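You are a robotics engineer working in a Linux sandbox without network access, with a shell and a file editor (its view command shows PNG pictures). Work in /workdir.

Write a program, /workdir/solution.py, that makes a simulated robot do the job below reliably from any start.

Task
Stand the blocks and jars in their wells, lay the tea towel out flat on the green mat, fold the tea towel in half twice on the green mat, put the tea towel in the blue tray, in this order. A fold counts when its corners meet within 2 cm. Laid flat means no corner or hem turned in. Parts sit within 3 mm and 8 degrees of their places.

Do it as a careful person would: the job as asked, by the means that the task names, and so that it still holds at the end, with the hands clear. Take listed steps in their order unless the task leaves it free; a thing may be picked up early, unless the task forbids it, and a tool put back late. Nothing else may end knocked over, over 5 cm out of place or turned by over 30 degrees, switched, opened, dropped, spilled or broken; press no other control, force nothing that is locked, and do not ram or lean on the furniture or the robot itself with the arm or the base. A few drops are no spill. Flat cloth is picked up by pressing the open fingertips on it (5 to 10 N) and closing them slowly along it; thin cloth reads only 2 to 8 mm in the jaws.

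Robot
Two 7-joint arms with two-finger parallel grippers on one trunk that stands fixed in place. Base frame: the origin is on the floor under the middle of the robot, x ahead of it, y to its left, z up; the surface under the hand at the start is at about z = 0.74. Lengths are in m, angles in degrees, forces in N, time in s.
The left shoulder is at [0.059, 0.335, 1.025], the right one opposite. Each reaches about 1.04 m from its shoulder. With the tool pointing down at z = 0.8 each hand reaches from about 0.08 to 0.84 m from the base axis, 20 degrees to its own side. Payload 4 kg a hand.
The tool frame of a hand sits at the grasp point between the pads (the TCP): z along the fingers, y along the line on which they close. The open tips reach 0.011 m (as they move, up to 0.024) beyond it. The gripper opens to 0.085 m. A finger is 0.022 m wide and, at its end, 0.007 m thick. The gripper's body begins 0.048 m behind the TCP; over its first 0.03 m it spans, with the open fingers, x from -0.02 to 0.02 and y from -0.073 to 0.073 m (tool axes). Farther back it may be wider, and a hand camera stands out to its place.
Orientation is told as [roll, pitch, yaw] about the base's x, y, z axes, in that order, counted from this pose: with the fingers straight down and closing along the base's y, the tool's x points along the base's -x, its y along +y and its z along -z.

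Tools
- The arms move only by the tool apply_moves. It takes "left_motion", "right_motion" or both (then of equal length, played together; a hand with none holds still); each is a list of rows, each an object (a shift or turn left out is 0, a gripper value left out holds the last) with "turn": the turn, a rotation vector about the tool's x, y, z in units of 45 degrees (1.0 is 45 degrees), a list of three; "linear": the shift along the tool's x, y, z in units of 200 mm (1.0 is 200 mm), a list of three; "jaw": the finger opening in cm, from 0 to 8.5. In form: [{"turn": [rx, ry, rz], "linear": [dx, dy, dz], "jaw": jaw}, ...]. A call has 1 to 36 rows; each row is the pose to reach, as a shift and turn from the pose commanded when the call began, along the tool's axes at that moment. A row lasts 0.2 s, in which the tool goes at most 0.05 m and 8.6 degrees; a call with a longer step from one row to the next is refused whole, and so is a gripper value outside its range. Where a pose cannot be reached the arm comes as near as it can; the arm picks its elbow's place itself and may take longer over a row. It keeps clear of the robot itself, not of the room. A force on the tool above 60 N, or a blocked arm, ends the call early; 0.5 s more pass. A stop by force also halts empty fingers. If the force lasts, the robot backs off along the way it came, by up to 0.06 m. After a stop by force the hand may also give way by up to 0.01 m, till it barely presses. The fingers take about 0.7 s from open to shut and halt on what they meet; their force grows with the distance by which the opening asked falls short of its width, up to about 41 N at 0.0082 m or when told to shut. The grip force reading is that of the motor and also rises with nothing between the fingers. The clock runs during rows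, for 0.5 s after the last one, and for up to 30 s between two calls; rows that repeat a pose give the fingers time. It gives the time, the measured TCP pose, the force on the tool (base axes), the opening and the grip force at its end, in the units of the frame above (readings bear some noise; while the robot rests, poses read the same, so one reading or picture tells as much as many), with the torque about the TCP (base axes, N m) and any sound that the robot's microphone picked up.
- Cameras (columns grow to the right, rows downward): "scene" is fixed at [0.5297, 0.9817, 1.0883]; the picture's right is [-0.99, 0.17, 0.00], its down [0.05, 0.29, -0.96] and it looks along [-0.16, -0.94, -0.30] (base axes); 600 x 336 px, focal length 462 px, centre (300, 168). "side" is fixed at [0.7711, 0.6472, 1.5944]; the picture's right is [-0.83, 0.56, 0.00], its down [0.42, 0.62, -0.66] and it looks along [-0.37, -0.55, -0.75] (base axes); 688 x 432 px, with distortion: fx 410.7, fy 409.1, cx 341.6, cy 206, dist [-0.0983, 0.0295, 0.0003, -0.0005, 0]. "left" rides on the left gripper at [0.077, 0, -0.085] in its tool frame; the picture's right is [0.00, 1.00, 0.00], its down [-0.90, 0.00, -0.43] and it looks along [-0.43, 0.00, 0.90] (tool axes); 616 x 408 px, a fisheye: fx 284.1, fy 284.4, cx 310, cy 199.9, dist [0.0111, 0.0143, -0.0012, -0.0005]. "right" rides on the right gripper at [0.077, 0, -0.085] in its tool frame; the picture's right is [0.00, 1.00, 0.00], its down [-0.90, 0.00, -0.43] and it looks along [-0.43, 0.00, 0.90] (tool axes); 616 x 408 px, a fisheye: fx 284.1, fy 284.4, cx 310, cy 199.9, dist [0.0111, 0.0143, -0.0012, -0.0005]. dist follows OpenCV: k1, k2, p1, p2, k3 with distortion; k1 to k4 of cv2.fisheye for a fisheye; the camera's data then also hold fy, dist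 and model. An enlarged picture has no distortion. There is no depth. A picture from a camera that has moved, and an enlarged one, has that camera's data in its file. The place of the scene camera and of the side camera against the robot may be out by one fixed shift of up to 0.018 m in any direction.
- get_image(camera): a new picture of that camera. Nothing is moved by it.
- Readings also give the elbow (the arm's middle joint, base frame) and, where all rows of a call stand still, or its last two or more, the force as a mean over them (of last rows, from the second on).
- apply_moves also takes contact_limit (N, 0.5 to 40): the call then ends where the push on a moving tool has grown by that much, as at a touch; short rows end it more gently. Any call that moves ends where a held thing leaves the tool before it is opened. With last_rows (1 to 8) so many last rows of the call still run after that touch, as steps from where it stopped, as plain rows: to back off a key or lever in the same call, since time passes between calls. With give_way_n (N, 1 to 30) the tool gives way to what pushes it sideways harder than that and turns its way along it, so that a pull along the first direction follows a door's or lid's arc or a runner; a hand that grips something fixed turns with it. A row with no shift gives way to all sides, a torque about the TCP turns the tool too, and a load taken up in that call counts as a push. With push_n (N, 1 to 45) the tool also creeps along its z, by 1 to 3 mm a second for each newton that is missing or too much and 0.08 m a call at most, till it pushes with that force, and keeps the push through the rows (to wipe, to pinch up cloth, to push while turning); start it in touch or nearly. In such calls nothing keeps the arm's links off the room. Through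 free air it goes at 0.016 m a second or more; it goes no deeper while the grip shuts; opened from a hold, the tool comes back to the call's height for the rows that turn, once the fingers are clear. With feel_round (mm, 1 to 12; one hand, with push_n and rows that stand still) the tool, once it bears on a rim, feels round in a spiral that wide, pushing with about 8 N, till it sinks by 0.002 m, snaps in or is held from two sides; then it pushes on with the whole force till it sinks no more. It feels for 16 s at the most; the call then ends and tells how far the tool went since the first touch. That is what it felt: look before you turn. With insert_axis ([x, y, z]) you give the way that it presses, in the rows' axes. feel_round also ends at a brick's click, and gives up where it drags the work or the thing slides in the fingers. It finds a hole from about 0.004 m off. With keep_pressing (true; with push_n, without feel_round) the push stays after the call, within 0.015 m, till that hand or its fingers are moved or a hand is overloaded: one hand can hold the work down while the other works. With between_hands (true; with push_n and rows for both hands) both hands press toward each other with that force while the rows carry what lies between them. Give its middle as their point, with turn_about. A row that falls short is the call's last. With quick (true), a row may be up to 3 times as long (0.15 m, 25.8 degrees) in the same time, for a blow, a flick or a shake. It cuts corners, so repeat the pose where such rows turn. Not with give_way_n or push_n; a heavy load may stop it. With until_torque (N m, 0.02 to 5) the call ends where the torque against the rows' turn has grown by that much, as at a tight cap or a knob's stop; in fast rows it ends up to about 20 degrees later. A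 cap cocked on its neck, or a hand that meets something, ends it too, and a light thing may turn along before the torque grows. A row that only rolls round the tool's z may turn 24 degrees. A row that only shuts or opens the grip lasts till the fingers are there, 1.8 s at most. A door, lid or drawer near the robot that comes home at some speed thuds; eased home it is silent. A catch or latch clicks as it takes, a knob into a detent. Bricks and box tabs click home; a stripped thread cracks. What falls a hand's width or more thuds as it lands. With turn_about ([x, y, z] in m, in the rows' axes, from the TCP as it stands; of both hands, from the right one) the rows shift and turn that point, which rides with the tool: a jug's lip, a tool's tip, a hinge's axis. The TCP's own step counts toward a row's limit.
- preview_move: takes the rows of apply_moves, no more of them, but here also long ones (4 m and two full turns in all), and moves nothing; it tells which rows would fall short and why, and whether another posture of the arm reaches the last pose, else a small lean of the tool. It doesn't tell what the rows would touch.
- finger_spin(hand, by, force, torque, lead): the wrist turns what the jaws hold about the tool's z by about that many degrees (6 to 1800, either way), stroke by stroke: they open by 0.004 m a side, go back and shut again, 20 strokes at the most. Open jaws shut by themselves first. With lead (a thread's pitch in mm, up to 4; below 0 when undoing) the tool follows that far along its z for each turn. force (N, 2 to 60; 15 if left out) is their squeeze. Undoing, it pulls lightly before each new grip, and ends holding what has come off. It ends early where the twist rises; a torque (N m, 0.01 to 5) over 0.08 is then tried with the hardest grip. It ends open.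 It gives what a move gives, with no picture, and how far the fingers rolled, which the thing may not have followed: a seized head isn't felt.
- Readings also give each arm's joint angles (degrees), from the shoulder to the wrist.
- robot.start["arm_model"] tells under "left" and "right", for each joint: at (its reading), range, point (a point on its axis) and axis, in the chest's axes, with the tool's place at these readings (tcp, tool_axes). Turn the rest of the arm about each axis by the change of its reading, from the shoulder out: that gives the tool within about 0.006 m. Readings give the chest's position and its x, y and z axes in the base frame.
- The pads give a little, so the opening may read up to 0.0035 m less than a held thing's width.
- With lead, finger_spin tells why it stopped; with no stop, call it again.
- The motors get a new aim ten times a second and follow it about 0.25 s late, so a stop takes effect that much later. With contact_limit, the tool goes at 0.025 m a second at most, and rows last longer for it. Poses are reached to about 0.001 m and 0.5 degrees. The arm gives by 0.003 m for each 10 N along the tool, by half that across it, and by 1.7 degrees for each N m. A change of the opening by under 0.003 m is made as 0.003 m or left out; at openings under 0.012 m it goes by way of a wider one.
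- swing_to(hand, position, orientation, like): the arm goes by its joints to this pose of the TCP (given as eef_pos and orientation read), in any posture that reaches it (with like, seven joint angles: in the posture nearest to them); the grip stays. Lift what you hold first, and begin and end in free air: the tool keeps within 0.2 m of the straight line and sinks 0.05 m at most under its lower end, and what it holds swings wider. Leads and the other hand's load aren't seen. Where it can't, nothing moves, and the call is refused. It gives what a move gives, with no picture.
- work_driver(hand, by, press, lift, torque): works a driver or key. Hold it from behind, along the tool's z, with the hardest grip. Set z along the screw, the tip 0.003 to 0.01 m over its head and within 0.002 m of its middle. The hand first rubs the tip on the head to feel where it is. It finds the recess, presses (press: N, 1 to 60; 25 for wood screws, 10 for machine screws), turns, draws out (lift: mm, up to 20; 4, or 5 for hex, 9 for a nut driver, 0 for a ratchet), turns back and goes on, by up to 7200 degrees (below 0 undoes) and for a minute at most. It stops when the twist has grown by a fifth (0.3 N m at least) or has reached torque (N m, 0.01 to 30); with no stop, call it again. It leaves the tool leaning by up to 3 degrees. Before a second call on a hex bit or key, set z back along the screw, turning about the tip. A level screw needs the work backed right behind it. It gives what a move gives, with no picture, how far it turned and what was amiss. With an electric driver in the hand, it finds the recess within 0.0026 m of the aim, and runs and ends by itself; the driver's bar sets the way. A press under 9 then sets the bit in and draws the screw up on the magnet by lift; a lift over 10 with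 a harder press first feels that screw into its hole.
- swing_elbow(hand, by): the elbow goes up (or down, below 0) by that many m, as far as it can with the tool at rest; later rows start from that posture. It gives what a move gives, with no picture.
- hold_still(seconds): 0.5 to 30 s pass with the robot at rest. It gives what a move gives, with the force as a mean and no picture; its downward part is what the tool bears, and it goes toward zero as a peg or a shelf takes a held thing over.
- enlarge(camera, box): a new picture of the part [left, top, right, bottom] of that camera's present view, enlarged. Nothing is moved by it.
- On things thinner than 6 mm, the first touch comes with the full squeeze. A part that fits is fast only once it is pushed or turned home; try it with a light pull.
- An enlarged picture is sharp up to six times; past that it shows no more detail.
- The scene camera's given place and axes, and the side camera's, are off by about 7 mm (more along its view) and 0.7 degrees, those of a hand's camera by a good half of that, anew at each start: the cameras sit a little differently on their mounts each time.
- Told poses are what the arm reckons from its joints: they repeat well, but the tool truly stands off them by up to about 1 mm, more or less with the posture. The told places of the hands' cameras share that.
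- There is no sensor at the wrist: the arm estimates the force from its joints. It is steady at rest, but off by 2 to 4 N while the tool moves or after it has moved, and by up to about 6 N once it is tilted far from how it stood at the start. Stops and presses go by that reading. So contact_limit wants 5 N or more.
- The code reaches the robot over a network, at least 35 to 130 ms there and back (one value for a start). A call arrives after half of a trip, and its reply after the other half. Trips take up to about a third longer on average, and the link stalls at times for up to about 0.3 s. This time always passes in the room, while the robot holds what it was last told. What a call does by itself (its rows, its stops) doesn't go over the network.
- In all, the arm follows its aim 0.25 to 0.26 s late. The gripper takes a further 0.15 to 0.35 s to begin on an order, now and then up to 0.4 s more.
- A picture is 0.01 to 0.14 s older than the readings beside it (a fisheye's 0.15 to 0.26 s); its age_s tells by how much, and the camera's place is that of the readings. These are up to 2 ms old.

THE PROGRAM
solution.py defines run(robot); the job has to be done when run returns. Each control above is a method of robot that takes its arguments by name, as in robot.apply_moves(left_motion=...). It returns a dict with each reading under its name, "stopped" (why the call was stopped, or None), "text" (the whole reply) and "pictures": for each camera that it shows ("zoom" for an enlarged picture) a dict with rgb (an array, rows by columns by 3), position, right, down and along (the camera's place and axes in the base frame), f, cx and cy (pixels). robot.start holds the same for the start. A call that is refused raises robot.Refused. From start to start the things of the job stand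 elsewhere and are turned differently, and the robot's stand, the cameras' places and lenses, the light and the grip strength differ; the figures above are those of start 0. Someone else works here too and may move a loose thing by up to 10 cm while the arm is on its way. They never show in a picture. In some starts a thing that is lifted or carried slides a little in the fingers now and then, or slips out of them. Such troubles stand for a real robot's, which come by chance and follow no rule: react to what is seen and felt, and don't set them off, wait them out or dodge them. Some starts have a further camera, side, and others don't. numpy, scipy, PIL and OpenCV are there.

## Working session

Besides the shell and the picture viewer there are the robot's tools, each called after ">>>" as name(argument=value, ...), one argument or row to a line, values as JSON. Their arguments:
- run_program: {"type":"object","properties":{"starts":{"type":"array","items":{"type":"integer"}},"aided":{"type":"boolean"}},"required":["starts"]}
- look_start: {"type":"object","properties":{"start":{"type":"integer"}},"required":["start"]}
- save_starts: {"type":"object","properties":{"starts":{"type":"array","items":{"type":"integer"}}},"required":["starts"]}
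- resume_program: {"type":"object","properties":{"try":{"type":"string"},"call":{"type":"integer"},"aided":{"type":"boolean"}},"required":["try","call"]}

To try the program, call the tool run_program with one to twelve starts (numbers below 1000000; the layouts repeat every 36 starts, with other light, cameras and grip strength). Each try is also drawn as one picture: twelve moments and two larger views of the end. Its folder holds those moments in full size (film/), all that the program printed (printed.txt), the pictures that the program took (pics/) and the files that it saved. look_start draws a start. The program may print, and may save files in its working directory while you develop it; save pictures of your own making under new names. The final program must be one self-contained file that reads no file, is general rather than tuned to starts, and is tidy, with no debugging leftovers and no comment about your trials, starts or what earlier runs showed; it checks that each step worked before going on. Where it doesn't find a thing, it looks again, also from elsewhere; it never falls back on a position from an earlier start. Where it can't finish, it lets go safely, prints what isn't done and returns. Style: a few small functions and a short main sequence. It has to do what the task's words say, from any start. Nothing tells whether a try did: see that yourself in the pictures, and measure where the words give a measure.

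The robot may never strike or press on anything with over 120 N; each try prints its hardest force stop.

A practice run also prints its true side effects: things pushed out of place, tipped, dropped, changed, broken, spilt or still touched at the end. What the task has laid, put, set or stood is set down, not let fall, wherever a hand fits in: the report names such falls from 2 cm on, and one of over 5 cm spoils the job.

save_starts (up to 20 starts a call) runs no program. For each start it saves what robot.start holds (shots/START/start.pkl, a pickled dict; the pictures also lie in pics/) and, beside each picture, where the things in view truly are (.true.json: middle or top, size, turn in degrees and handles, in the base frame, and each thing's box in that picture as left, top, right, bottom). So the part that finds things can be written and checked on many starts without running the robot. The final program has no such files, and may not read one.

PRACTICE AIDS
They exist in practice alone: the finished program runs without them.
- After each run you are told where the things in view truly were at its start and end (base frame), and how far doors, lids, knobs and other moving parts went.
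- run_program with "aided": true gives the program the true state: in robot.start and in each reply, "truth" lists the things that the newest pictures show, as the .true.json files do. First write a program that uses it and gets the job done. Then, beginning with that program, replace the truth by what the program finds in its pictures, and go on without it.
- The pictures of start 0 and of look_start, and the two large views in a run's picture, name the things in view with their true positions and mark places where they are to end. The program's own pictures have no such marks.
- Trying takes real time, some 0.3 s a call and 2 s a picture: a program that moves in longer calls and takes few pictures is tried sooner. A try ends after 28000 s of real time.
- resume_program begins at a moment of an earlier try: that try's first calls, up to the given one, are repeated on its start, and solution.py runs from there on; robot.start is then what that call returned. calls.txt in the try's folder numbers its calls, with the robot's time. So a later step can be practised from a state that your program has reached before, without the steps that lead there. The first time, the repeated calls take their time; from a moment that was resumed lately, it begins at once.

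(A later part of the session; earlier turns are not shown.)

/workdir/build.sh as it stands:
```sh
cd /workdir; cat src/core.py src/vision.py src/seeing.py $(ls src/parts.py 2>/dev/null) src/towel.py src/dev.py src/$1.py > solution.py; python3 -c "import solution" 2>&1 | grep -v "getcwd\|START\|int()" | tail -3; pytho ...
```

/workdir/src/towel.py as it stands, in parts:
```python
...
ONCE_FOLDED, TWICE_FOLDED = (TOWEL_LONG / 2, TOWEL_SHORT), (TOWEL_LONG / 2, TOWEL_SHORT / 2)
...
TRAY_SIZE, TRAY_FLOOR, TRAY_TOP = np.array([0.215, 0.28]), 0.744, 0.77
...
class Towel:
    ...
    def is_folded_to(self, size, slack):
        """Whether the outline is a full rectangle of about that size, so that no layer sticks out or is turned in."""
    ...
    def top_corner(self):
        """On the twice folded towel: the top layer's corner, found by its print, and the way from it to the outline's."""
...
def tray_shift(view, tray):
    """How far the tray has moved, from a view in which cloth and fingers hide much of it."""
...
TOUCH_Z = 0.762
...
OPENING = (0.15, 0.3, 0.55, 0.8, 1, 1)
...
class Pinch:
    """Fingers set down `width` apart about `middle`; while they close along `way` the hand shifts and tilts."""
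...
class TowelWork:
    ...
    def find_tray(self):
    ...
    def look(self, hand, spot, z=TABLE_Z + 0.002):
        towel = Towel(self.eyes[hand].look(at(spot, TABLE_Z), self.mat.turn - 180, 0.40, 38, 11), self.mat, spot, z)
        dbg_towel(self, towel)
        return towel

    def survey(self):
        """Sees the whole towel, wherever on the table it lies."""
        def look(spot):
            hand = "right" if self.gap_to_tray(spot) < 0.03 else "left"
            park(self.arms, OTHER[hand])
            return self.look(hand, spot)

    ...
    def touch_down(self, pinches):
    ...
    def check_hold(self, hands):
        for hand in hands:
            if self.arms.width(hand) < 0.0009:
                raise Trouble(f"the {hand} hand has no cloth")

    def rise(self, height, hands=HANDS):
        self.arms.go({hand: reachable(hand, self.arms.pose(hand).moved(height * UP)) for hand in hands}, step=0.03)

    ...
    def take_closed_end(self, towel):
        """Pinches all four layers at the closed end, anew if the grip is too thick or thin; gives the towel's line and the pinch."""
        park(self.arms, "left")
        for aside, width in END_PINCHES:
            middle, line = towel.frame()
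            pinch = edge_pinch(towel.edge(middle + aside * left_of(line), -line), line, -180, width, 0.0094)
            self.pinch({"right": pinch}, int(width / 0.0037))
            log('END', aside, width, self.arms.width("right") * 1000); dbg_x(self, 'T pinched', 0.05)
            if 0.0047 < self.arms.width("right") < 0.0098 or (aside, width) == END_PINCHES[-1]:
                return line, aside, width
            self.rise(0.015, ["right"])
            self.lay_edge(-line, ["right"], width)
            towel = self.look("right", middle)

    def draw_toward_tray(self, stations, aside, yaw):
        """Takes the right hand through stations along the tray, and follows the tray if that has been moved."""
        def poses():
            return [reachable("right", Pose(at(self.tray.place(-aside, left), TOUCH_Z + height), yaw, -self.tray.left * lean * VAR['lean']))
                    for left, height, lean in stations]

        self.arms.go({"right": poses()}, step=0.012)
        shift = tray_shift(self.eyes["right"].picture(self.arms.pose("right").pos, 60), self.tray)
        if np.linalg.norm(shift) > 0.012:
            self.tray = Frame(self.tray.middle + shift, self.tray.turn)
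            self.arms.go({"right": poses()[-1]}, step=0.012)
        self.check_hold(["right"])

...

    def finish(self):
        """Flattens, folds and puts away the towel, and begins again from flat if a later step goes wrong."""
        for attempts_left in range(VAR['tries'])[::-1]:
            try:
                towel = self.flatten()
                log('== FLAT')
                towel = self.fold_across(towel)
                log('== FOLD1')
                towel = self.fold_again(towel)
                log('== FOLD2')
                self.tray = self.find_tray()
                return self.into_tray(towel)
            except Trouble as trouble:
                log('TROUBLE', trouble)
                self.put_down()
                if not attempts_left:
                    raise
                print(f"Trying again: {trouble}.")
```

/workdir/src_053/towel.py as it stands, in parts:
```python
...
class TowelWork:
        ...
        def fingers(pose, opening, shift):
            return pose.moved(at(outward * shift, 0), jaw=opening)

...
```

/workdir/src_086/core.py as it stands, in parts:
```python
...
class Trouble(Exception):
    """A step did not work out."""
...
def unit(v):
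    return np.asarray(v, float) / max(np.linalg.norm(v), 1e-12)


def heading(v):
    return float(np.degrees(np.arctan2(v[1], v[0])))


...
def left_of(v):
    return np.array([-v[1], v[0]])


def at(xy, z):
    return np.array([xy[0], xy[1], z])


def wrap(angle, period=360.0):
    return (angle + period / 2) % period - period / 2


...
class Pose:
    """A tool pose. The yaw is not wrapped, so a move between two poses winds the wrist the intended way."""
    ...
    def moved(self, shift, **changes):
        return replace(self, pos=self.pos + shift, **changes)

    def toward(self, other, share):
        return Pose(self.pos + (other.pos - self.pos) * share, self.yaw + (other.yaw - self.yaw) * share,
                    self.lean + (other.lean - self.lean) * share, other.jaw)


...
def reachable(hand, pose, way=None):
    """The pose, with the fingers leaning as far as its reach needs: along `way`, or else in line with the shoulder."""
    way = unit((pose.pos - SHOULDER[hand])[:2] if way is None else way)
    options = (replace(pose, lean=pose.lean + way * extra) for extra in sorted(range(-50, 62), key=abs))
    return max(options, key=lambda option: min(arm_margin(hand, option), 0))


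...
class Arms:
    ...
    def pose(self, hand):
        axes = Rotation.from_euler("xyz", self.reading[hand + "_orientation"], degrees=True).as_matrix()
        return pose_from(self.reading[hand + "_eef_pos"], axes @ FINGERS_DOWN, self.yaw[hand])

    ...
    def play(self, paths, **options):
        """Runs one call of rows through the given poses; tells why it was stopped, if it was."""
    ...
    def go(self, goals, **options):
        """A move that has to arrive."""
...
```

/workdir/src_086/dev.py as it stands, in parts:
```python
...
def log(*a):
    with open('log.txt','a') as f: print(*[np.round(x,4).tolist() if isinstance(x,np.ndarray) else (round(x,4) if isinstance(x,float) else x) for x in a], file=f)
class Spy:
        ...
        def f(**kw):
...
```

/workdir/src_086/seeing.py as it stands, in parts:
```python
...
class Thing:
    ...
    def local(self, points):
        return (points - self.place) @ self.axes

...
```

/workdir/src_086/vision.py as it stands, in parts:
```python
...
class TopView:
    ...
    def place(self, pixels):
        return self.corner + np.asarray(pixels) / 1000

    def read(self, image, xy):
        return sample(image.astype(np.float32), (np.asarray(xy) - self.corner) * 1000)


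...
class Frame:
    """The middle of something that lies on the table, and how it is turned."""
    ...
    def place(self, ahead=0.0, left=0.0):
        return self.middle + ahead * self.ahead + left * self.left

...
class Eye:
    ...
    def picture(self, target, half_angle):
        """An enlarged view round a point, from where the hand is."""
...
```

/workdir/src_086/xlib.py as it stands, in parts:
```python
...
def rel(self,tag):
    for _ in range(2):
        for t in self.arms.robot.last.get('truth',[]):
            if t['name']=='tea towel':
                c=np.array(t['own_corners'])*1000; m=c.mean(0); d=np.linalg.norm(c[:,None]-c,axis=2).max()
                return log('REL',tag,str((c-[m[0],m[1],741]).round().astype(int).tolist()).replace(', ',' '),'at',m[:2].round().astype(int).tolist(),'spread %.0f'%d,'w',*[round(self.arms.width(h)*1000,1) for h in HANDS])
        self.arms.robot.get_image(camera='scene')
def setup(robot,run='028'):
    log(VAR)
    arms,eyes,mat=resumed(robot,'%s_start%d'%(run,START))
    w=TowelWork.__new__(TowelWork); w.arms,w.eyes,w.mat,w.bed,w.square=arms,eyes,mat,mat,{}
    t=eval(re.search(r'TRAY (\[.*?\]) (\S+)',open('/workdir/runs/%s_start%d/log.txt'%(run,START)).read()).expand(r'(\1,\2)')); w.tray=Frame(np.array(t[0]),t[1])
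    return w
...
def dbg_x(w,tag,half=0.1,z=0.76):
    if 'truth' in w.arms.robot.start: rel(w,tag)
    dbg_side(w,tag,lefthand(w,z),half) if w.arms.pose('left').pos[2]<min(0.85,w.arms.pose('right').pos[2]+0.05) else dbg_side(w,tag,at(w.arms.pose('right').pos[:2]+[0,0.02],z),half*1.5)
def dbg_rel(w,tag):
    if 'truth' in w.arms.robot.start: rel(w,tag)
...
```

View /workdir/v/m.png

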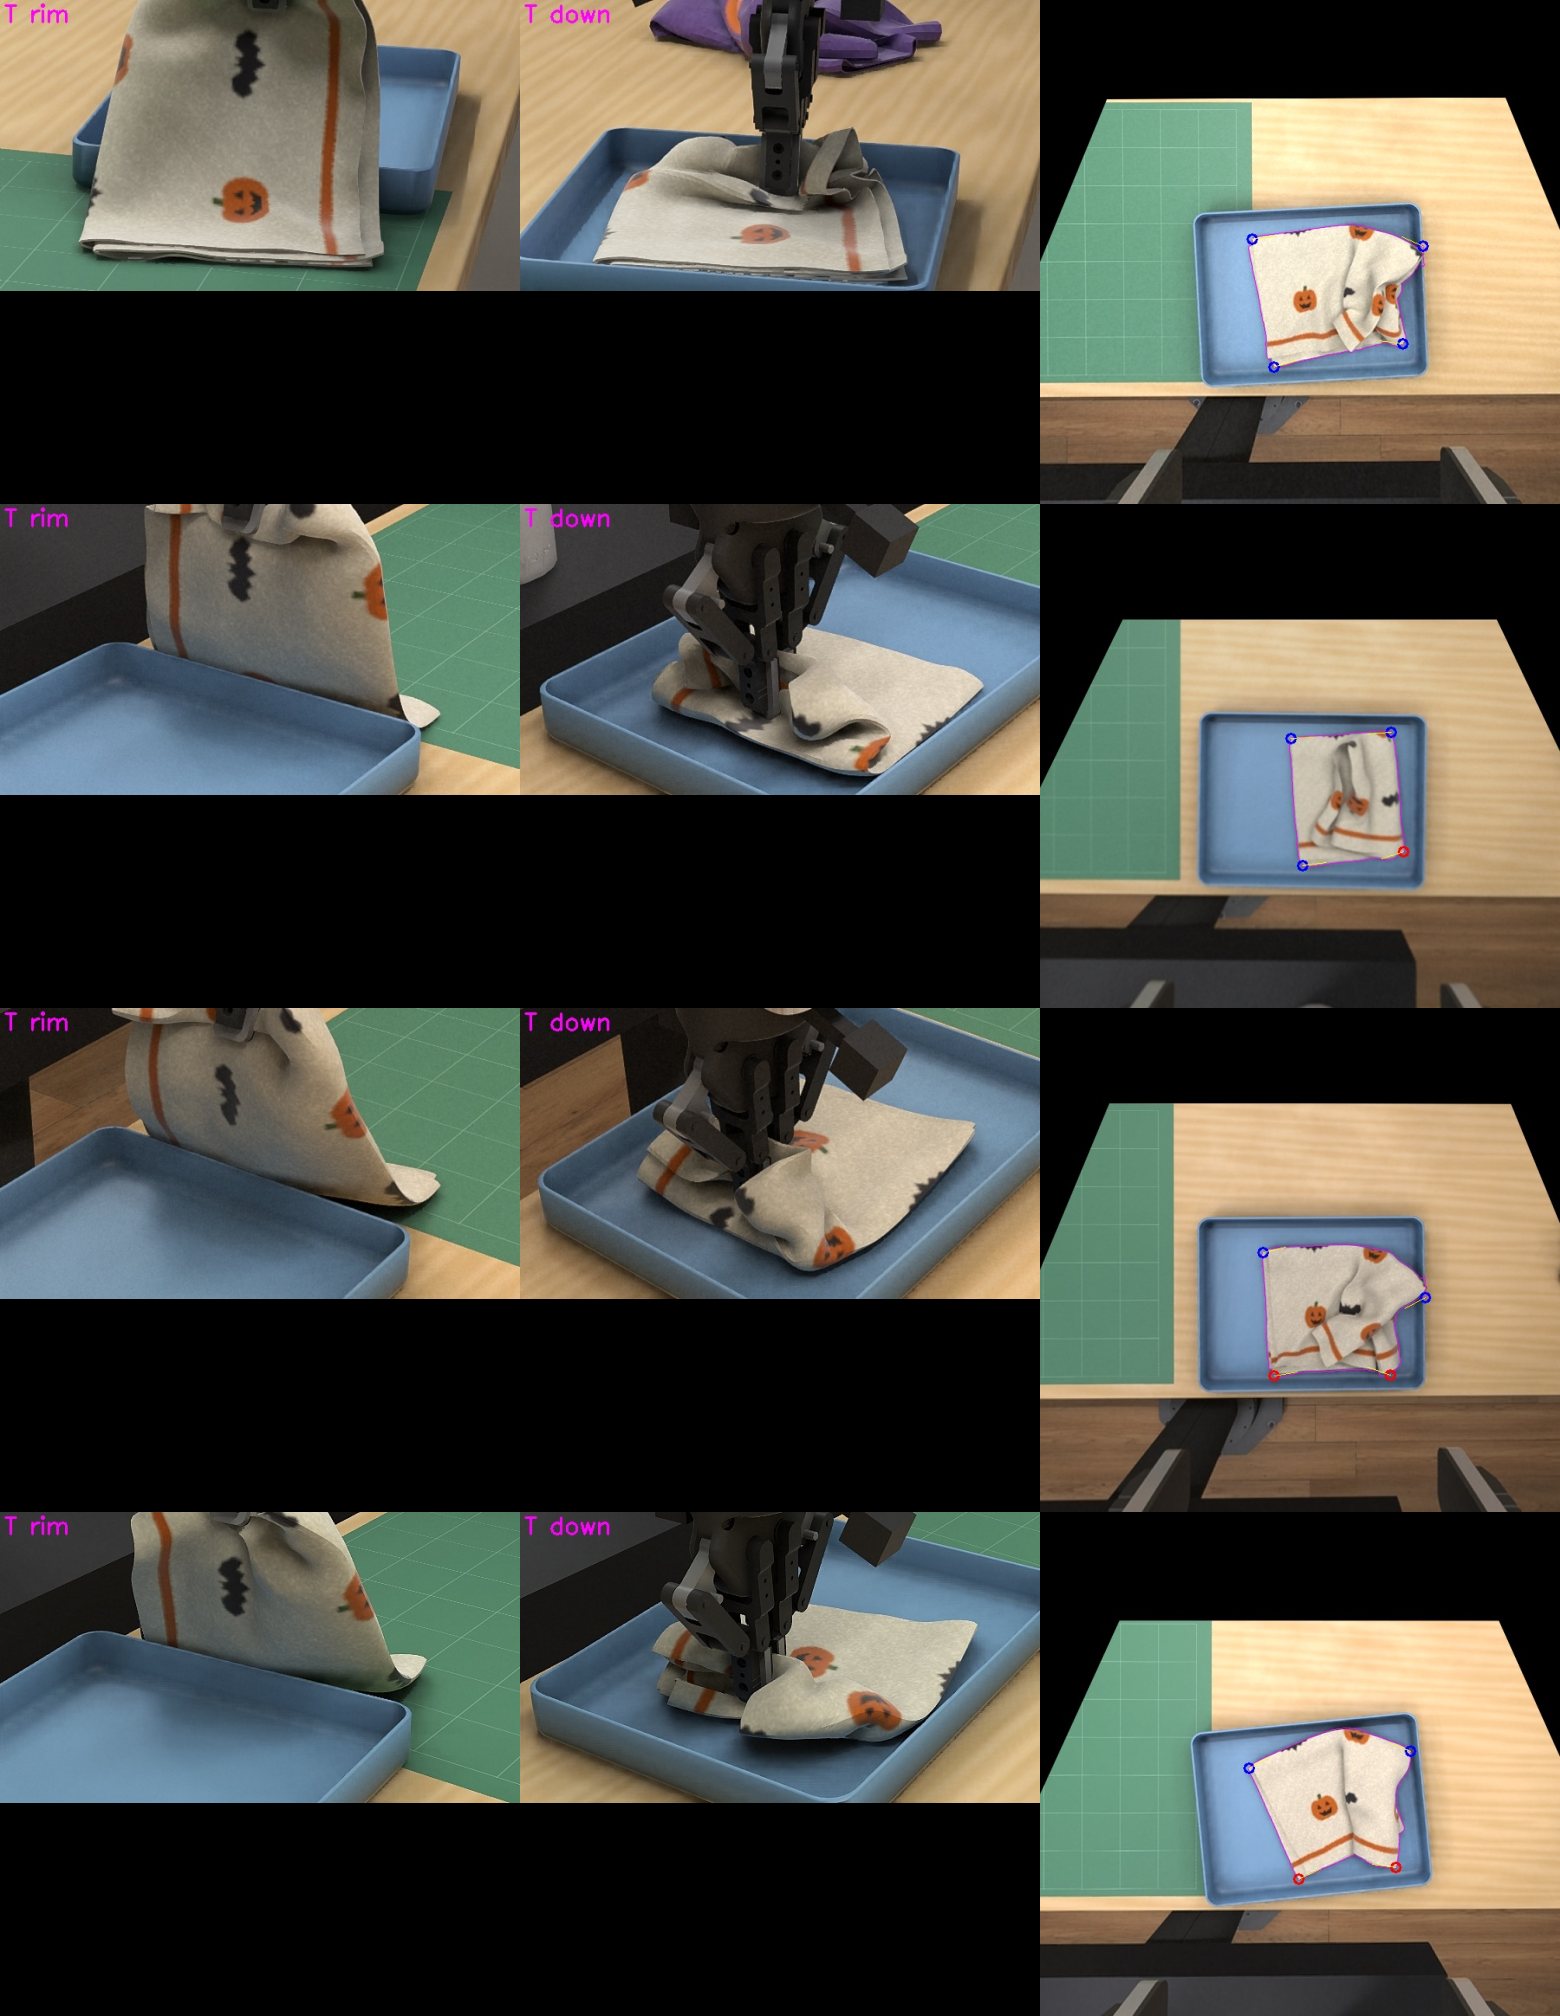

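```bash
cd /workdir; python3 - <<'E'
p='src/towel.py'; s=open(p).read()
i=s.index('    def draw_toward_tray(self'); j=s.index('    def finish(self):')
s=s[:i]+'''    def along_tray(self, stations, aside, yaw):
        """Takes the right hand through stations along the tray, each with its height and the lean of the fingers."""
        self.arms.go({"right": [reachable("right", Pose(at(self.tray.place(-aside, left), TOUCH_Z + height), yaw, -self.tray.left * lean))
                                for left, height, lean in stations]}, step=0.012)
        self.check_hold(["right"])

    def into_tray(self, towel):
        """Lifts the folded towel by its closed end and drapes it into the tray, corners first.

        The hand leans with the rising cloth; otherwise the bend in the jaws would open and draw the top layers back."""
        line, aside, width = self.take_closed_end(towel)
        self.rise(0.03, ["right"])
        here, hang = self.arms.pose("right"), TWICE_FOLDED[0] - width
        yaw, start = here.yaw + wrap(heading(self.tray.left) - heading(line)), self.tray.local(here.pos[:2])[1]
        L = VAR['lean']
        self.along_tray(((start - 0.01, 0.08, 0.6 * L), (start - 0.02, hang, L), (0.18, hang + 0.042, L), (VAR['x0'], hang + 0.042, L)), aside / 2, yaw)
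        dbg_x(self, 'T rim', 0.14, 0.85)
        shift = tray_shift(self.eyes["right"].picture(self.arms.pose("right").pos, 60), self.tray)
        if np.linalg.norm(shift) > 0.012:
            self.tray = Frame(self.tray.middle + shift, self.tray.turn)
        self.along_tray(((VAR['x0'], hang + 0.042, L), (VAR['x0'] - 0.013, hang + 0.005, L), (0.03, hang - 0.07, 0.85 * L)), aside / 2, yaw)
        dbg_x(self, 'T mid', 0.14, 0.8)
        self.along_tray(((width - 0.105, 0.04, 0.4 * L), (width - 0.138, 0.012, 0)), aside / 2, yaw)
        dbg_x(self, 'T down')
        self.arms.play({"right": [self.arms.pose("right").moved(at(-0.004 * share ** 2 * self.tray.left, 0), jaw=0.066 * share)
                                  for share in OPENING]})
        self.rise(0.06, ["right"])
        dbg_rel(self, 'T off')
        self.tray = self.find_tray()
        towel = self.look("right", self.tray.middle, TRAY_FLOOR + 0.008)
        if max(map(self.gap_to_tray, towel.rim)) > 0.006 or not towel.is_folded_to(TWICE_FOLDED, 0.025):
            raise Trouble("the towel does not lie folded in the tray")

'''+s[j:]
open(p,'w').write(s)
E
cat > src/e18.py <<'E'
VAR=dict(pics=1,out=0.036,lean=40,x0=0.125)
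def run(robot):
    try:
        w=setup(robot,'087'); w.tray=w.find_tray(); towel=w.survey(); rel(w,'checked'); w.into_tray(towel); log('== DONE')
    except Exception as e:
        import traceback; log(traceback.format_exc()[-300:])
E
bash bx.sh e18; for s in 248 251 259 264; do grep -B8 '^== FOLD2' runs/087_start$s/log.txt | grep '^#' | tail -1 | cut -c1-40; done; cat > dt.sh <<'E'
cd /workdir; f=""; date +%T; for r in $*; do for d in runs/${r}_*; do echo "$d $(head -1 $d/log.txt)"; grep -E '^REL (checked|T)|^gap|^shape|^END|^chew|Trouble:|Error|^tray shift|^==|short' $d/log.txt | sed -e 's/^REL //' -e 's/\(\.[0-9]\)[0-9]*/\1/g' -e 's/\.0\b//g' -e 's/, / /g' | cut -c1-150; f="$f $(ls $d/s*.jpg | tail -3) $(ls $d/t*.jpg | tail -1)"; done; done
python3 - $f <<'P'
import sys,cv2,numpy as np
I=[cv2.imread(f) for f in sys.argv[1:]]
I=[cv2.resize(i[220:520,140:560] if '/t' in f[-10:] else i,(450,290)) for i,f in zip(I,sys.argv[1:])]
cv2.imwrite('v/m.png',np.vstack([np.hstack(I[k:k+4]) for k in range(0,len(I),4)]))
P
E
```

```text
undefined {}
# 144 enlarge 1s    
# 143 enlarge 1s    
# 144 enlarge 1s    
# 144 enlarge 1s    
```

>>> resume_program(
  try="087_start251",
  call=143,
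  aided=true,
)

```text
start 251: the program ran to its end; ended at 374 s after 40 calls; force stops 0; side effects: none; picture: runs/088_start251/film.png
truly, at the start (base frame, m): round printing block middle [0.368, 0.385, 0.769], turned -90.0 degrees; square printing block middle [0.254, 0.523, 0.769], turned 44.0 degrees; oblong printing block middle [0.373, 0.445, 0.769], turned -82.0 degrees; three-sided printing block middle [0.26, 0.367, 0.769], turned -54.0 degrees; six-sided printing block middle [0.346, 0.531, 0.769], turned -37.0 degrees; ink jar middle [0.318, 0.445, 0.77], turned -90.0 degrees; ink jar middle [0.265, 0.445, 0.77], turned -90.0 degrees; tea towel middle [0.393, 0.086, 0.759], its own corners [[0.43, -0.038, 0.741], [0.459, 0.116, 0.741], [0.321, 0.171, 0.741], [0.36, -0.006, 0.744]], 27% lying open; green mat top [0.403, 0.07, 0.74], turned -90.0 degrees; linen tray top [0.337, -0.287, 0.744], turned -92.0 degrees; printing set board middle [0.413, 0.445, 0.748], turned -90.0 degrees; printing block holder middle [0.498, 0.445, 0.758], turned -90.0 degrees
truly, at the end (base frame, m): round printing block middle [0.368, 0.385, 0.769], turned -90.0 degrees; square printing block middle [0.254, 0.523, 0.769], turned 44.0 degrees; oblong printing block middle [0.373, 0.445, 0.769], turned -82.0 degrees; three-sided printing block middle [0.26, 0.367, 0.769], turned -54.0 degrees; six-sided printing block middle [0.346, 0.531, 0.769], turned -37.0 degrees; ink jar middle [0.318, 0.445, 0.77], turned -90.0 degrees; ink jar middle [0.265, 0.445, 0.77], turned -90.0 degrees; tea towel middle [0.34, -0.286, 0.748], its own corners [[0.269, -0.192, 0.75], [0.265, -0.175, 0.746], [0.263, -0.177, 0.745], [0.277, -0.172, 0.746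]], 26% lying open; green mat top [0.403, 0.07, 0.74], turned -90.0 degrees; linen tray top [0.337, -0.287, 0.744], turned -92.0 degrees; printing block holder middle [0.498, 0.445, 0.758], turned -90.0 degrees; printing set board middle [0.413, 0.445, 0.748], turned -90.0 degrees; blue tray middle [0.337, -0.287, 0.755], turned -92.0 degrees
```

```bash
cd /workdir; bash dt.sh 088
```

```text
11:21:36
runs/088_start251 {'pics': 1, 'out': 0.036, 'lean': 40, 'x0': 0.125}
checked [[8 1 6] [-4 3 2] [-5 -1 1] [2 -2 0]] at [266 111] spread 14 w 84.7 85.1
chew ['right'] [10.1] [8.8]
END 0 0 8.8
T pinched [[4 -7 6] [-2 5 2] [-4 1 1] [3 0 0]] at [266 120] spread 14 w 84.7 8.8
T rim [[6 -4 42] [-6 0 28] [-8 -2 30] [8 4 24]] at [272 -144] spread 20 w 84.7 5.9
tray shift [0 0]
T mid [[1 -3 26] [-4 5 16] [-6 2 18] [10 -3 4]] at [272 -122] spread 24 w 84.7 5.9
T down [[1 -13 10] [-4 4 5] [-6 2 4] [8 7 5]] at [269 -179] spread 22 w 84.7 5.6
T off [[0 -13 9] [-4 4 5] [-6 2 4] [8 7 5]] at [268 -179] spread 22 w 84.7 66.5
shape [7 3] [4 8 5 9] 1
gap [14.2 3.7]
== DONE
```

View /workdir/v/m.png

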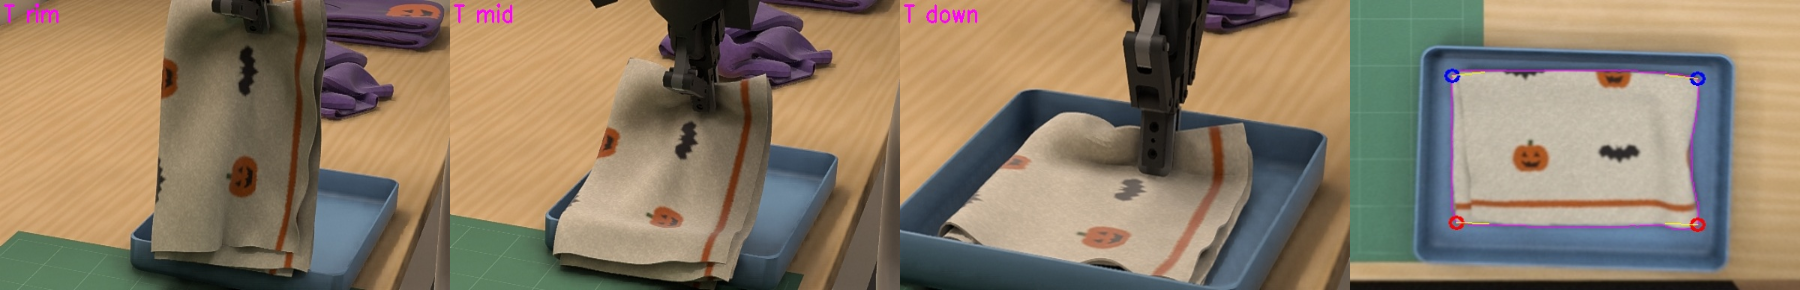

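```bash
cd /workdir; ls -la --time-style=full-iso runs/088_start251/ | head -8 | cut -c30-; for d in runs/08[4-7]_*; do if grep -q '^== FOLD2' $d/log.txt; then echo "${d: -12} $( (grep '^REL checked' $d/log.txt | tail -1; sed -n '/^== FOLD2/,$p' $d/log.txt | grep -E '^REL T (pinched|rim|off)|^chew|^END') | python3 -c "
import sys,re
for l in sys.stdin:
    if l.startswith('REL'):
        c=eval(re.search(r'\[\[.*?\]\]',l).group().replace(' ',',')); print(l.split()[1 if 'checked' in l else 2][:3],'%d/%d'%(c[0][1]-c[3][1],c[1][1]-c[2][1]),'w'+l.split()[-1] if 'pinched' in l else '',end=' ')
    elif l.startswith('chew'): print('CHEW',l.split()[2],end=' ')
    else: print('|',l.split()[2],end=' ')
")"; fi; done
```

```text
 4096 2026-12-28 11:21:30.834484330 +0000 .
12288 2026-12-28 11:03:26.070438576 +0000 ..
 3961 1970-01-01 00:00:00.000000000 +0000 calls.txt
 4096 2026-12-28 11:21:30.818484329 +0000 film
26213 1970-01-01 00:00:00.000000000 +0000 film.png
 4194 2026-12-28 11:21:07.174467923 +0000 log.txt
 4096 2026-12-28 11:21:07.003553451 +0000 pics
084_start248 che -68/-7  pin -65/-6 w7.3 rim -26/-4  off 0/-1  
084_start249 che 8/1  pin 8/1 w4.4 rim 8/1  off 2/-2  
084_start251 che 2/3  pin 3/3 w9.1 rim 3/3  off 3/4  
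084_start252 che 4/3  CHEW 11.5 pin 2/3 w4.4 rim 0/3  off -10/2  
084_start253 che -2/6  CHEW 10.9 CHEW 9.7 pin -1/4 w9.4 rim -9/1  off -42/-2  
084_start254 che 22/10  pin 24/9 w3.6 rim 16/8  off 10/6  
084_start255 che 7/7  pin 6/6 w8.4 rim 7/6  off 3/2  
084_start258 che 4/2  pin 4/3 w8.1 rim -2/-2  off -23/-17  
084_start259 che 7/2  pin 7/2 w9.0 rim 6/1  off 2/1  
085_start248 che 8/-4  pin 8/-4 w3.5 rim 9/-4  off -4/-4  
085_start253 che 9/8  pin 8/9 w8.6 rim 0/8  off -18/4  
085_start261 che 4/4  CHEW [12.7] CHEW [12.7] pin 4/5 w12.4 rim -84/-89  off -68/-79  
085_start264 che 2/2  pin 2/4 w4.0 rim 0/0  off -13/-10  
085_start271 che 10/4  CHEW [10.9] pin 8/3 w6.5 rim 10/2  off 2/-1  
085_start274 che 3/0  pin 4/0 w5.9 rim 3/0  off -1/-1  
085_start279 che 18/5  CHEW [13.3] CHEW [12.1] pin 18/4 w12.4 rim 12/4  off -21/-1  
086_start226 che 14/1  CHEW [10.8] CHEW [11.1] | 0.076 pin 14/1 w6.0 CHEW [11.7] | 0.044 pin 13/1 w4.8 | 0.056 pin 15/1 w7.2 rim 13/1  off 0/1  
086_start242 che 9/2  | 0.044 pin 8/2 w4.8 | 0.056 pin 7/2 w3.5 | 0.076 pin -2/-1 w7.2 rim -2/-1  off -9/0  
086_start245 che 7/-2  | 0.044 pin 6/-2 w4.8 CHEW [12.0] | 0.056 pin 6/-2 w4.4 | 0.076 pin 5/-2 w9.2 | 0.056 pin -8/-4 w7.5 rim -8/-4  off -23/-2  
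086_start248 che 6/-1  | 0.044 pin 6/-1 w8.4 | 0.056 pin 3/-2 w6.6 | 0.076 pin -3/-1 w5.3 rim -5/-2  off -26/-2  
086_start249 che 1/2  CHEW [10.0] | 0.056 pin -6/2 w8.4 | 0.076 pin -8/1 w6.0 | 0.044 pin -12/1 w3.6 rim -12/1  off -29/0  
086_start251 che 0/0  | 0.044 pin 1/-2 w7.7 | 0.056 pin 1/-2 w3.5 | 0.076 pin -3/-2 w6.3 rim -5/-2  off -21/0  
086_start253 che 2/-2  | 0.076 pin 2/-1 w8.6 | 0.044 pin 0/-1 w6.2 | 0.056 pin -27/-12 w4.3 rim -116/-105  
086_start259 che 6/2  | 0.076 pin 5/2 w8.6 | 0.044 pin -25/-3 w3.1 | 0.056 pin -26/-11 w8.2 rim -32/-16  off -53/-22  
086_start264 che 3/0  | 0.056 pin 3/0 w8.4 | 0.076 pin 4/0 w7.6 | 0.044 pin 4/0 w6.3 rim 0/-4  off -53/-15  
087_start226 che 6/2  | 0.056 pin 7/2 w3.6 CHEW [10.8] CHEW [12.0] | 0.076 pin 8/2 w8.7 rim -1/1  off -16/-2  
087_start245 che 2/-11  CHEW [10.8] CHEW [9.6] | 0.056 pin 4/-10 w3.6 | 0.076 pin 2/-10 w6.8 rim 2/-10  off -1/-6  
087_start248 che 1/-5  | 0.056 pin 3/-4 w7.7 rim 3/-5  off 5/-3  
087_start249 che -4/-14  | 0.056 pin -2/-14 w7.2 rim -10/-18  off -20/-22  
087_start251 che 3/4  CHEW [10.9] | 0.056 pin -6/2 w8.8 rim -6/2  off -18/1  
087_start259 che 2/1  | 0.056 pin 2/1 w8.6 rim -6/-2  off -19/0  
087_start264 che 4/3  | 0.056 pin 5/4 w3.2 | 0.076 pin 6/4 w6.3 rim 8/4  off 7/4  
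087_start279 che 3/1  CHEW [12.1] CHEW [10.9] | 0.056 pin -6/2 w10.9 CHEW [12.8] | 0.076 pin -8/1 w5.6 rim -12/1  off -12/0  
```

```bash
cd /workdir; sed -i 's/hang + 0.042/hang + 0.062/g; s/hang + 0.005, L), (0.03, hang - 0.07, 0.85 \* L)/hang + 0.02, L), (0.025, hang - 0.055, 0.85 * L)/' src/towel.py; sed -i 's/x0=0.125/x0=0.095/' src/e18.py; bash bx.sh e18
```

```text
undefined {}
```

>>> resume_program(
  try="087_start251",
  call=143,
  aided=true,
)

```text
start 251: the program ran to its end; ended at 375 s after 40 calls; force stops 0; side effects: none; picture: runs/089_start251/film.png
truly, at the start (base frame, m): round printing block middle [0.368, 0.385, 0.769], turned -90.0 degrees; square printing block middle [0.254, 0.523, 0.769], turned 44.0 degrees; oblong printing block middle [0.373, 0.445, 0.769], turned -82.0 degrees; three-sided printing block middle [0.26, 0.367, 0.769], turned -54.0 degrees; six-sided printing block middle [0.346, 0.531, 0.769], turned -37.0 degrees; ink jar middle [0.318, 0.445, 0.77], turned -90.0 degrees; ink jar middle [0.265, 0.445, 0.77], turned -90.0 degrees; tea towel middle [0.393, 0.086, 0.759], its own corners [[0.43, -0.038, 0.741], [0.459, 0.116, 0.741], [0.321, 0.171, 0.741], [0.36, -0.006, 0.744]], 27% lying open; green mat top [0.403, 0.07, 0.74], turned -90.0 degrees; linen tray top [0.337, -0.287, 0.744], turned -92.0 degrees; printing set board middle [0.413, 0.445, 0.748], turned -90.0 degrees; printing block holder middle [0.498, 0.445, 0.758], turned -90.0 degrees
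truly, at the end (base frame, m): round printing block middle [0.368, 0.385, 0.769], turned -90.0 degrees; square printing block middle [0.254, 0.523, 0.769], turned 44.0 degrees; oblong printing block middle [0.373, 0.445, 0.769], turned -82.0 degrees; three-sided printing block middle [0.26, 0.367, 0.769], turned -54.0 degrees; six-sided printing block middle [0.346, 0.531, 0.769], turned -37.0 degrees; ink jar middle [0.318, 0.445, 0.77], turned -90.0 degrees; ink jar middle [0.265, 0.445, 0.77], turned -90.0 degrees; tea towel middle [0.349, -0.301, 0.754], its own corners [[0.271, -0.241, 0.749], [0.266, -0.233, 0.746], [0.264, -0.245, 0.745], [0.287, -0.246, 0.745]], 22% lying open; green mat top [0.403, 0.07, 0.74], turned -90.0 degrees; linen tray top [0.337, -0.287, 0.744], turned -92.0 degrees; printing block holder middle [0.498, 0.445, 0.758], turned -90.0 degrees; printing set board middle [0.413, 0.445, 0.748], turned -90.0 degrees; blue tray middle [0.337, -0.287, 0.755], turned -92.0 degrees
```

```bash
cd /workdir; bash dt.sh 089
```

```text
11:27:13
runs/089_start251 {'pics': 1, 'out': 0.036, 'lean': 40, 'x0': 0.095}
checked [[8 1 6] [-4 3 2] [-5 -1 1] [2 -2 0]] at [266 111] spread 14 w 84.7 85.1
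chew ['right'] [10.1] [8.4]
END 0 0 8.4
T pinched [[5 -3 6] [-3 4 2] [-5 0 1] [2 -1 0]] at [264 114] spread 12 w 84.7 8.4
T rim [[-7 9 62] [-7 6 43] [-8 -5 46] [22 -11 36]] at [279 -236] spread 44 w 84.7 3.2
tray shift [2 0]
T mid [[-2 0 9] [-6 8 5] [-8 -4 4] [15 -4 4]] at [275 -242] spread 25 w 84.7 3.2
T down [[-2 0 8] [-6 8 5] [-8 -4 4] [15 -5 4]] at [272 -241] spread 25 w 84.7 3.2
T off [[-1 0 8] [-6 8 5] [-8 -4 4] [15 -5 4]] at [272 -241] spread 25 w 84.7 66.1
shape [15.4 -3.8] [5 13 26 55] 0.8
<run_path>.Trouble: the towel does not lie folded in the tray
```

View /workdir/v/m.png

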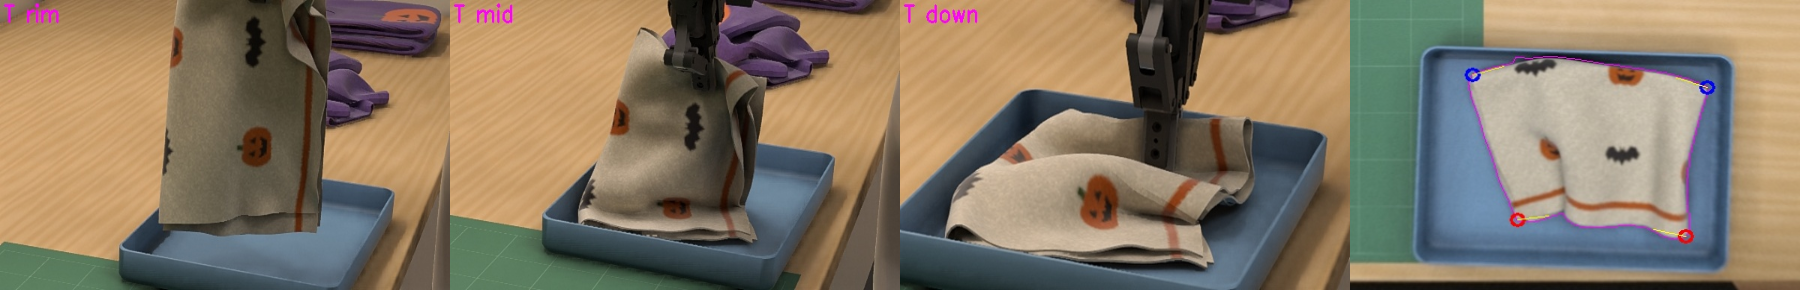

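```bash
cd /workdir; for s in 226 259 251 249; do tail -12 runs/087_start$s/log.txt | grep -E '^shape|^gap|^SEE' | cut -c1-100; done; python3 - <<'E'
p='src/towel.py'; s=open(p).read()
i=s.index('    def into_tray(self'); j=s.index('    def finish(self):')
s=s[:i]+'''    def into_tray(self, towel):
        """Draws the folded towel by its closed end over the rim into the tray; the corners trail untouched.

        The hand leans with the rising cloth; otherwise the bend in the jaws would open and draw the top layer back."""
        line, aside, width = self.take_closed_end(towel)
        self.rise(0.03, ["right"])
        here, top = self.arms.pose("right"), 0.19 - width
        yaw, start = here.yaw + wrap(heading(self.tray.left) - heading(line)), self.tray.local(here.pos[:2])[1]
        L = VAR['lean']
        self.along_tray(((start - 0.04, 0.085, 10), (0.135, top - 0.015, 25)), aside / 2, yaw)
        dbg_x(self, 'T rim')
        shift = tray_shift(self.eyes["right"].picture(self.arms.pose("right").pos, 60), self.tray)
        if np.linalg.norm(shift) > 0.012:
            self.tray = Frame(self.tray.middle + shift, self.tray.turn)
        self.along_tray(((0.135, top - 0.015, 25), (0.10, top, L), (width - 0.05, top - 0.01, L), (width - 0.085, top - 0.03, 0.8 * L)), aside / 2, yaw)
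        dbg_x(self, 'T mid', 0.1, 0.78)
        self.along_tray(((width - 0.125, 0.075, 0.2 * L), (width - 0.138, 0.04, -5), (width - 0.138, 0.012, 0)), aside / 2, yaw)
        dbg_x(self, 'T down')
        self.arms.play({"right": [self.arms.pose("right").moved(at(-0.004 * share ** 2 * self.tray.left, 0), jaw=0.066 * share)
                                  for share in OPENING]})
        self.rise(0.06, ["right"])
        dbg_rel(self, 'T off')
        self.tray = self.find_tray()
        towel = self.even_up(self.look("right", self.tray.middle, TRAY_FLOOR + 0.008))
        if max(map(self.gap_to_tray, towel.rim)) > 0.006 or not towel.is_folded_to(TWICE_FOLDED, 0.025):
            raise Trouble("the towel does not lie folded in the tray")

    def even_up(self, towel):
        """If the top layer has crept back, slides the towel by it against the tray's end, which stops the lower layers."""
        for _ in range(2):
            corner, gap = towel.top_corner()
            behind, room = gap @ self.tray.left, TRAY_SIZE[1] / 2 - 0.002 - self.tray.local(corner)[1]
            if not 0.011 < behind < 0.04:
                break
            self.touch_down({"right": Pinch(corner - 0.09 * self.tray.left + 0.04 * self.tray.ahead, self.tray.left, width=0.04)})
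            self.arms.play({"right": [self.arms.pose("right").moved(at(self.tray.left * shift, 0))
                                      for shift in (0, 0, 0, *np.linspace(0, room, 16), room)]}, push_n=4)
            self.rise(0.06, ["right"])
            towel = self.look("right", self.tray.middle, TRAY_FLOOR + 0.008)
            dbg_rel(self, 'T evened')
        return towel

'''+s[j:]
open(p,'w').write(s)
E
bash bx.sh e18
```

```text
SEE 208 area 0.25 tips [1.0, 1.15, 0.1, 0.0] motifs 2 hems [] 
shape [7.9485, 0.1971] [5.0, 6.0, 6.0, 10.0] 1.0062
gap [8.5073, 2.7814]
undefined {}
```

>>> resume_program(
  try="087_start251",
  call=143,
  aided=true,
)

```text
start 251: the program ran to its end; ended at 390 s after 50 calls; force stops 0; side effects: none; picture: runs/090_start251/film.png
truly, at the start (base frame, m): round printing block middle [0.368, 0.385, 0.769], turned -90.0 degrees; square printing block middle [0.254, 0.523, 0.769], turned 44.0 degrees; oblong printing block middle [0.373, 0.445, 0.769], turned -82.0 degrees; three-sided printing block middle [0.26, 0.367, 0.769], turned -54.0 degrees; six-sided printing block middle [0.346, 0.531, 0.769], turned -37.0 degrees; ink jar middle [0.318, 0.445, 0.77], turned -90.0 degrees; ink jar middle [0.265, 0.445, 0.77], turned -90.0 degrees; tea towel middle [0.393, 0.086, 0.759], its own corners [[0.43, -0.038, 0.741], [0.459, 0.116, 0.741], [0.321, 0.171, 0.741], [0.36, -0.006, 0.744]], 27% lying open; green mat top [0.403, 0.07, 0.74], turned -90.0 degrees; linen tray top [0.337, -0.287, 0.744], turned -92.0 degrees; printing set board middle [0.413, 0.445, 0.748], turned -90.0 degrees; printing block holder middle [0.498, 0.445, 0.758], turned -90.0 degrees
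truly, at the end (base frame, m): round printing block middle [0.368, 0.385, 0.769], turned -90.0 degrees; square printing block middle [0.254, 0.523, 0.769], turned 44.0 degrees; oblong printing block middle [0.373, 0.445, 0.769], turned -82.0 degrees; three-sided printing block middle [0.26, 0.367, 0.769], turned -54.0 degrees; six-sided printing block middle [0.346, 0.531, 0.769], turned -37.0 degrees; ink jar middle [0.318, 0.445, 0.77], turned -90.0 degrees; ink jar middle [0.265, 0.445, 0.77], turned -90.0 degrees; tea towel middle [0.342, -0.26, 0.751], its own corners [[0.277, -0.158, 0.751], [0.266, -0.16, 0.746], [0.264, -0.163, 0.745], [0.281, -0.149, 0.749]], 24% lying open; green mat top [0.403, 0.07, 0.74], turned -90.0 degrees; linen tray top [0.337, -0.287, 0.744], turned -92.0 degrees; printing block holder middle [0.498, 0.445, 0.758], turned -90.0 degrees; printing set board middle [0.413, 0.445, 0.748], turned -90.0 degrees; blue tray middle [0.337, -0.287, 0.755], turned -92.0 degrees
```

```bash
cd /workdir; bash dt.sh 090
```

```text
11:32:21
runs/090_start251 {'pics': 1, 'out': 0.036, 'lean': 40, 'x0': 0.095}
checked [[8 1 6] [-4 3 2] [-5 -1 1] [2 -2 0]] at [266 111] spread 14 w 84.7 85.1
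chew ['right'] [9.5] [5.6]
END 0 0 5.6
T pinched [[5 -4 6] [-3 4 2] [-4 0 1] [2 0 0]] at [268 118] spread 13 w 84.7 5.6
T rim [[5 -4 5] [-3 4 2] [-4 1 1] [3 0 0]] at [278 -45] spread 12 w 84.7 4.9
tray shift [-1 -0]
T mid [[0 -8 10] [-5 -3 5] [-6 -6 4] [10 17 9]] at [267 -202] spread 28 w 84.7 4.9
T down [[2 -7 9] [-5 -3 5] [-6 -6 4] [10 15 9]] at [268 -202] spread 27 w 84.7 4.9
T off [[4 -3 10] [-6 -4 5] [-7 -7 4] [10 15 9]] at [269 -201] spread 28 w 84.7 66.5
gap [11 7.6]
T evened [[5 0 10] [-6 -2 5] [-8 -6 4] [9 8 8]] at [272 -158] spread 22 w 84.7 85.1
gap [4.2 8.1]
shape [10.8 1.4] [15 27 6 15] 0.9
<run_path>.Trouble: the towel does not lie folded in the tray
```

View /workdir/v/m.png

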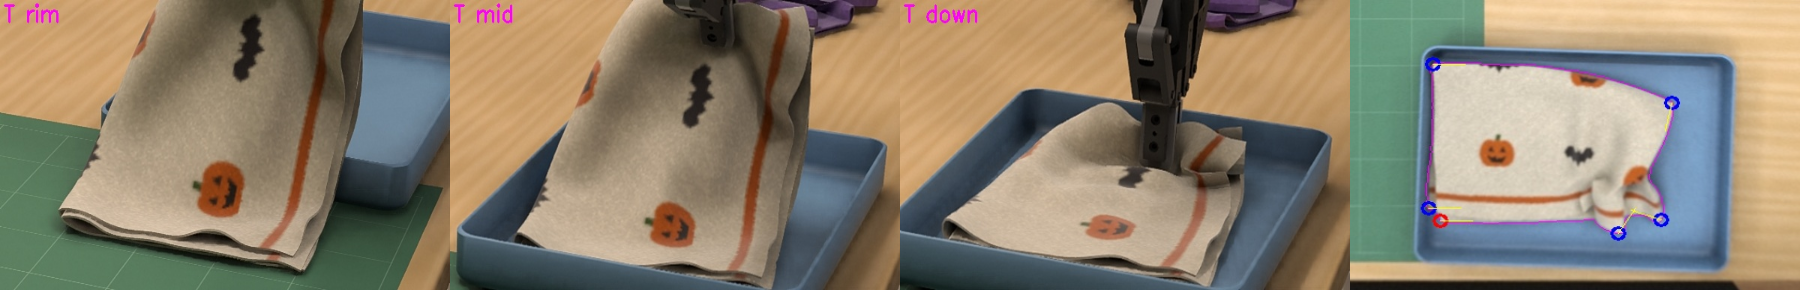

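```bash
cd /workdir; python3 - <<'E'
p='src/towel.py'; s=open(p).read()
i=s.index('    def into_tray(self'); j=s.index('    def finish(self):')
s=s[:i]+'''    def into_tray(self, towel):
        """Draws the folded towel steeply over the rim by its closed end, and lays that end on the opposite rim.

        The hand leans with the rising cloth; otherwise the bend in the jaws would open and draw the top layer back."""
        line, aside, width = self.take_closed_end(towel)
        self.rise(0.04, ["right"])
        here = self.arms.pose("right")
        yaw, start = here.yaw + wrap(heading(self.tray.left) - heading(line)), self.tray.local(here.pos[:2])[1]
        self.along_tray(((start - 0.04, 0.085, 12), (0.135, 0.125, 27)), aside / 2, yaw)
        dbg_x(self, 'T rim')
        shift = tray_shift(self.eyes["right"].picture(self.arms.pose("right").pos, 60), self.tray)
        if np.linalg.norm(shift) > 0.012:
            self.tray = Frame(self.tray.middle + shift, self.tray.turn)
        self.along_tray(((0.135, 0.125, 27), (0.10, 0.15, 35), (0.01, 0.15, 40)), aside / 2, yaw)
        dbg_x(self, 'T mid', 0.1, 0.78)
        self.along_tray(((width - 0.136, 0.11, 35), (width - 0.186, 0.075, 20), (width - 0.196, 0.05, 5)), aside / 2, yaw)
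        dbg_x(self, 'T down')
        self.arms.play({"right": [self.arms.pose("right").moved(at(-0.012 * share * self.tray.left, 0), jaw=0.08 * share)
                                  for share in OPENING]})
        self.rise(0.05, ["right"])
        dbg_x(self, 'T off')
        self.tray = self.find_tray()
        towel = self.look("right", self.tray.middle, TRAY_FLOOR + 0.008)
        for _ in range(2):
            self.slide_home(towel)
            towel = self.look("right", self.tray.middle, TRAY_FLOOR + 0.008)
            dbg_rel(self, 'T home')
            if max(map(self.gap_to_tray, towel.rim)) < 0.01 and not 0.011 < towel.top_corner()[1] @ self.tray.left < 0.035:
                break
        if max(map(self.gap_to_tray, towel.rim)) > 0.01 or not towel.is_folded_to(TWICE_FOLDED, 0.025):
            raise Trouble("the towel does not lie folded in the tray")

    def slide_home(self, towel):
        """Presses on the towel near its corners and slides it up to the tray's end wall, which evens up the layers."""
        near, far = (towel.rim[np.argmax(towel.rim @ (self.tray.left + end * self.tray.ahead))] for end in (-1, 1))
        across, behind = unit(far - near), towel.top_corner()[1] @ self.tray.left
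        press = Pinch((near + far) / 2 - 0.07 * left_of(across), across, width=0.07)
        self.touch_down({"right": press})
        here, end = self.arms.pose("right"), 0.132 + (min(behind, 0.02) if 0.008 < behind < 0.035 else -0.01)
        goal = here.moved(at(self.tray.place(0, end - 0.07) - press.middle, 0), yaw=here.yaw + wrap(self.tray.turn - heading(across)))
        self.arms.play({"right": [here.toward(goal, share) for share in (0, 0, *np.linspace(0, 1, 24))]}, push_n=4)
        self.rise(0.06, ["right"])

'''+s[j:]
s=s.replace('0.0047 < self.arms.width("right") < 0.0098','self.arms.width("right") < 0.0098').replace('anew if the grip is too thick or thin','anew if the grip is too thick')
open(p,'w').write(s)
E
sed -i "s#\$(ls \$d/s\*.jpg | tail -3) \$(ls \$d/t\*.jpg | tail -1)#\$(ls \$d/s*.jpg | tail -3 | head -2) \$(ls \$d/t*.jpg | tail -2)#" dt.sh; bash bx.sh e18
```

```text
undefined {}
```

>>> resume_program(
  try="087_start251",
  call=143,
  aided=true,
)

```text
start 251: the program ran to its end; ended at 385 s after 45 calls; force stops 0; side effects: none; picture: runs/091_start251/film.png
truly, at the start (base frame, m): round printing block middle [0.368, 0.385, 0.769], turned -90.0 degrees; square printing block middle [0.254, 0.523, 0.769], turned 44.0 degrees; oblong printing block middle [0.373, 0.445, 0.769], turned -82.0 degrees; three-sided printing block middle [0.26, 0.367, 0.769], turned -54.0 degrees; six-sided printing block middle [0.346, 0.531, 0.769], turned -37.0 degrees; ink jar middle [0.318, 0.445, 0.77], turned -90.0 degrees; ink jar middle [0.265, 0.445, 0.77], turned -90.0 degrees; tea towel middle [0.393, 0.086, 0.759], its own corners [[0.43, -0.038, 0.741], [0.459, 0.116, 0.741], [0.321, 0.171, 0.741], [0.36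, -0.006, 0.744]], 27% lying open; green mat top [0.403, 0.07, 0.74], turned -90.0 degrees; linen tray top [0.337, -0.287, 0.744], turned -92.0 degrees; printing set board middle [0.413, 0.445, 0.748], turned -90.0 degrees; printing block holder middle [0.498, 0.445, 0.758], turned -90.0 degrees
truly, at the end (base frame, m): round printing block middle [0.368, 0.385, 0.769], turned -90.0 degrees; square printing block middle [0.254, 0.523, 0.769], turned 44.0 degrees; oblong printing block middle [0.373, 0.445, 0.769], turned -82.0 degrees; three-sided printing block middle [0.26, 0.367, 0.769], turned -54.0 degrees; six-sided printing block middle [0.346, 0.531, 0.769], turned -37.0 degrees; ink jar middle [0.318, 0.445, 0.77], turned -90.0 degrees; ink jar middle [0.265, 0.445, 0.77], turned -90.0 degrees; tea towel middle [0.333, -0.278, 0.748], its own corners [[0.268, -0.175, 0.751], [0.262, -0.164, 0.747], [0.259, -0.167, 0.746], [0.266, -0.167, 0.745]], 26% lying open; green mat top [0.403, 0.07, 0.74], turned -90.0 degrees; linen tray top [0.337, -0.287, 0.744], turned -92.0 degrees; printing block holder middle [0.498, 0.445, 0.758], turned -90.0 degrees; printing set board middle [0.413, 0.445, 0.748], turned -90.0 degrees; blue tray middle [0.337, -0.287, 0.755], turned -92.0 degrees
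```

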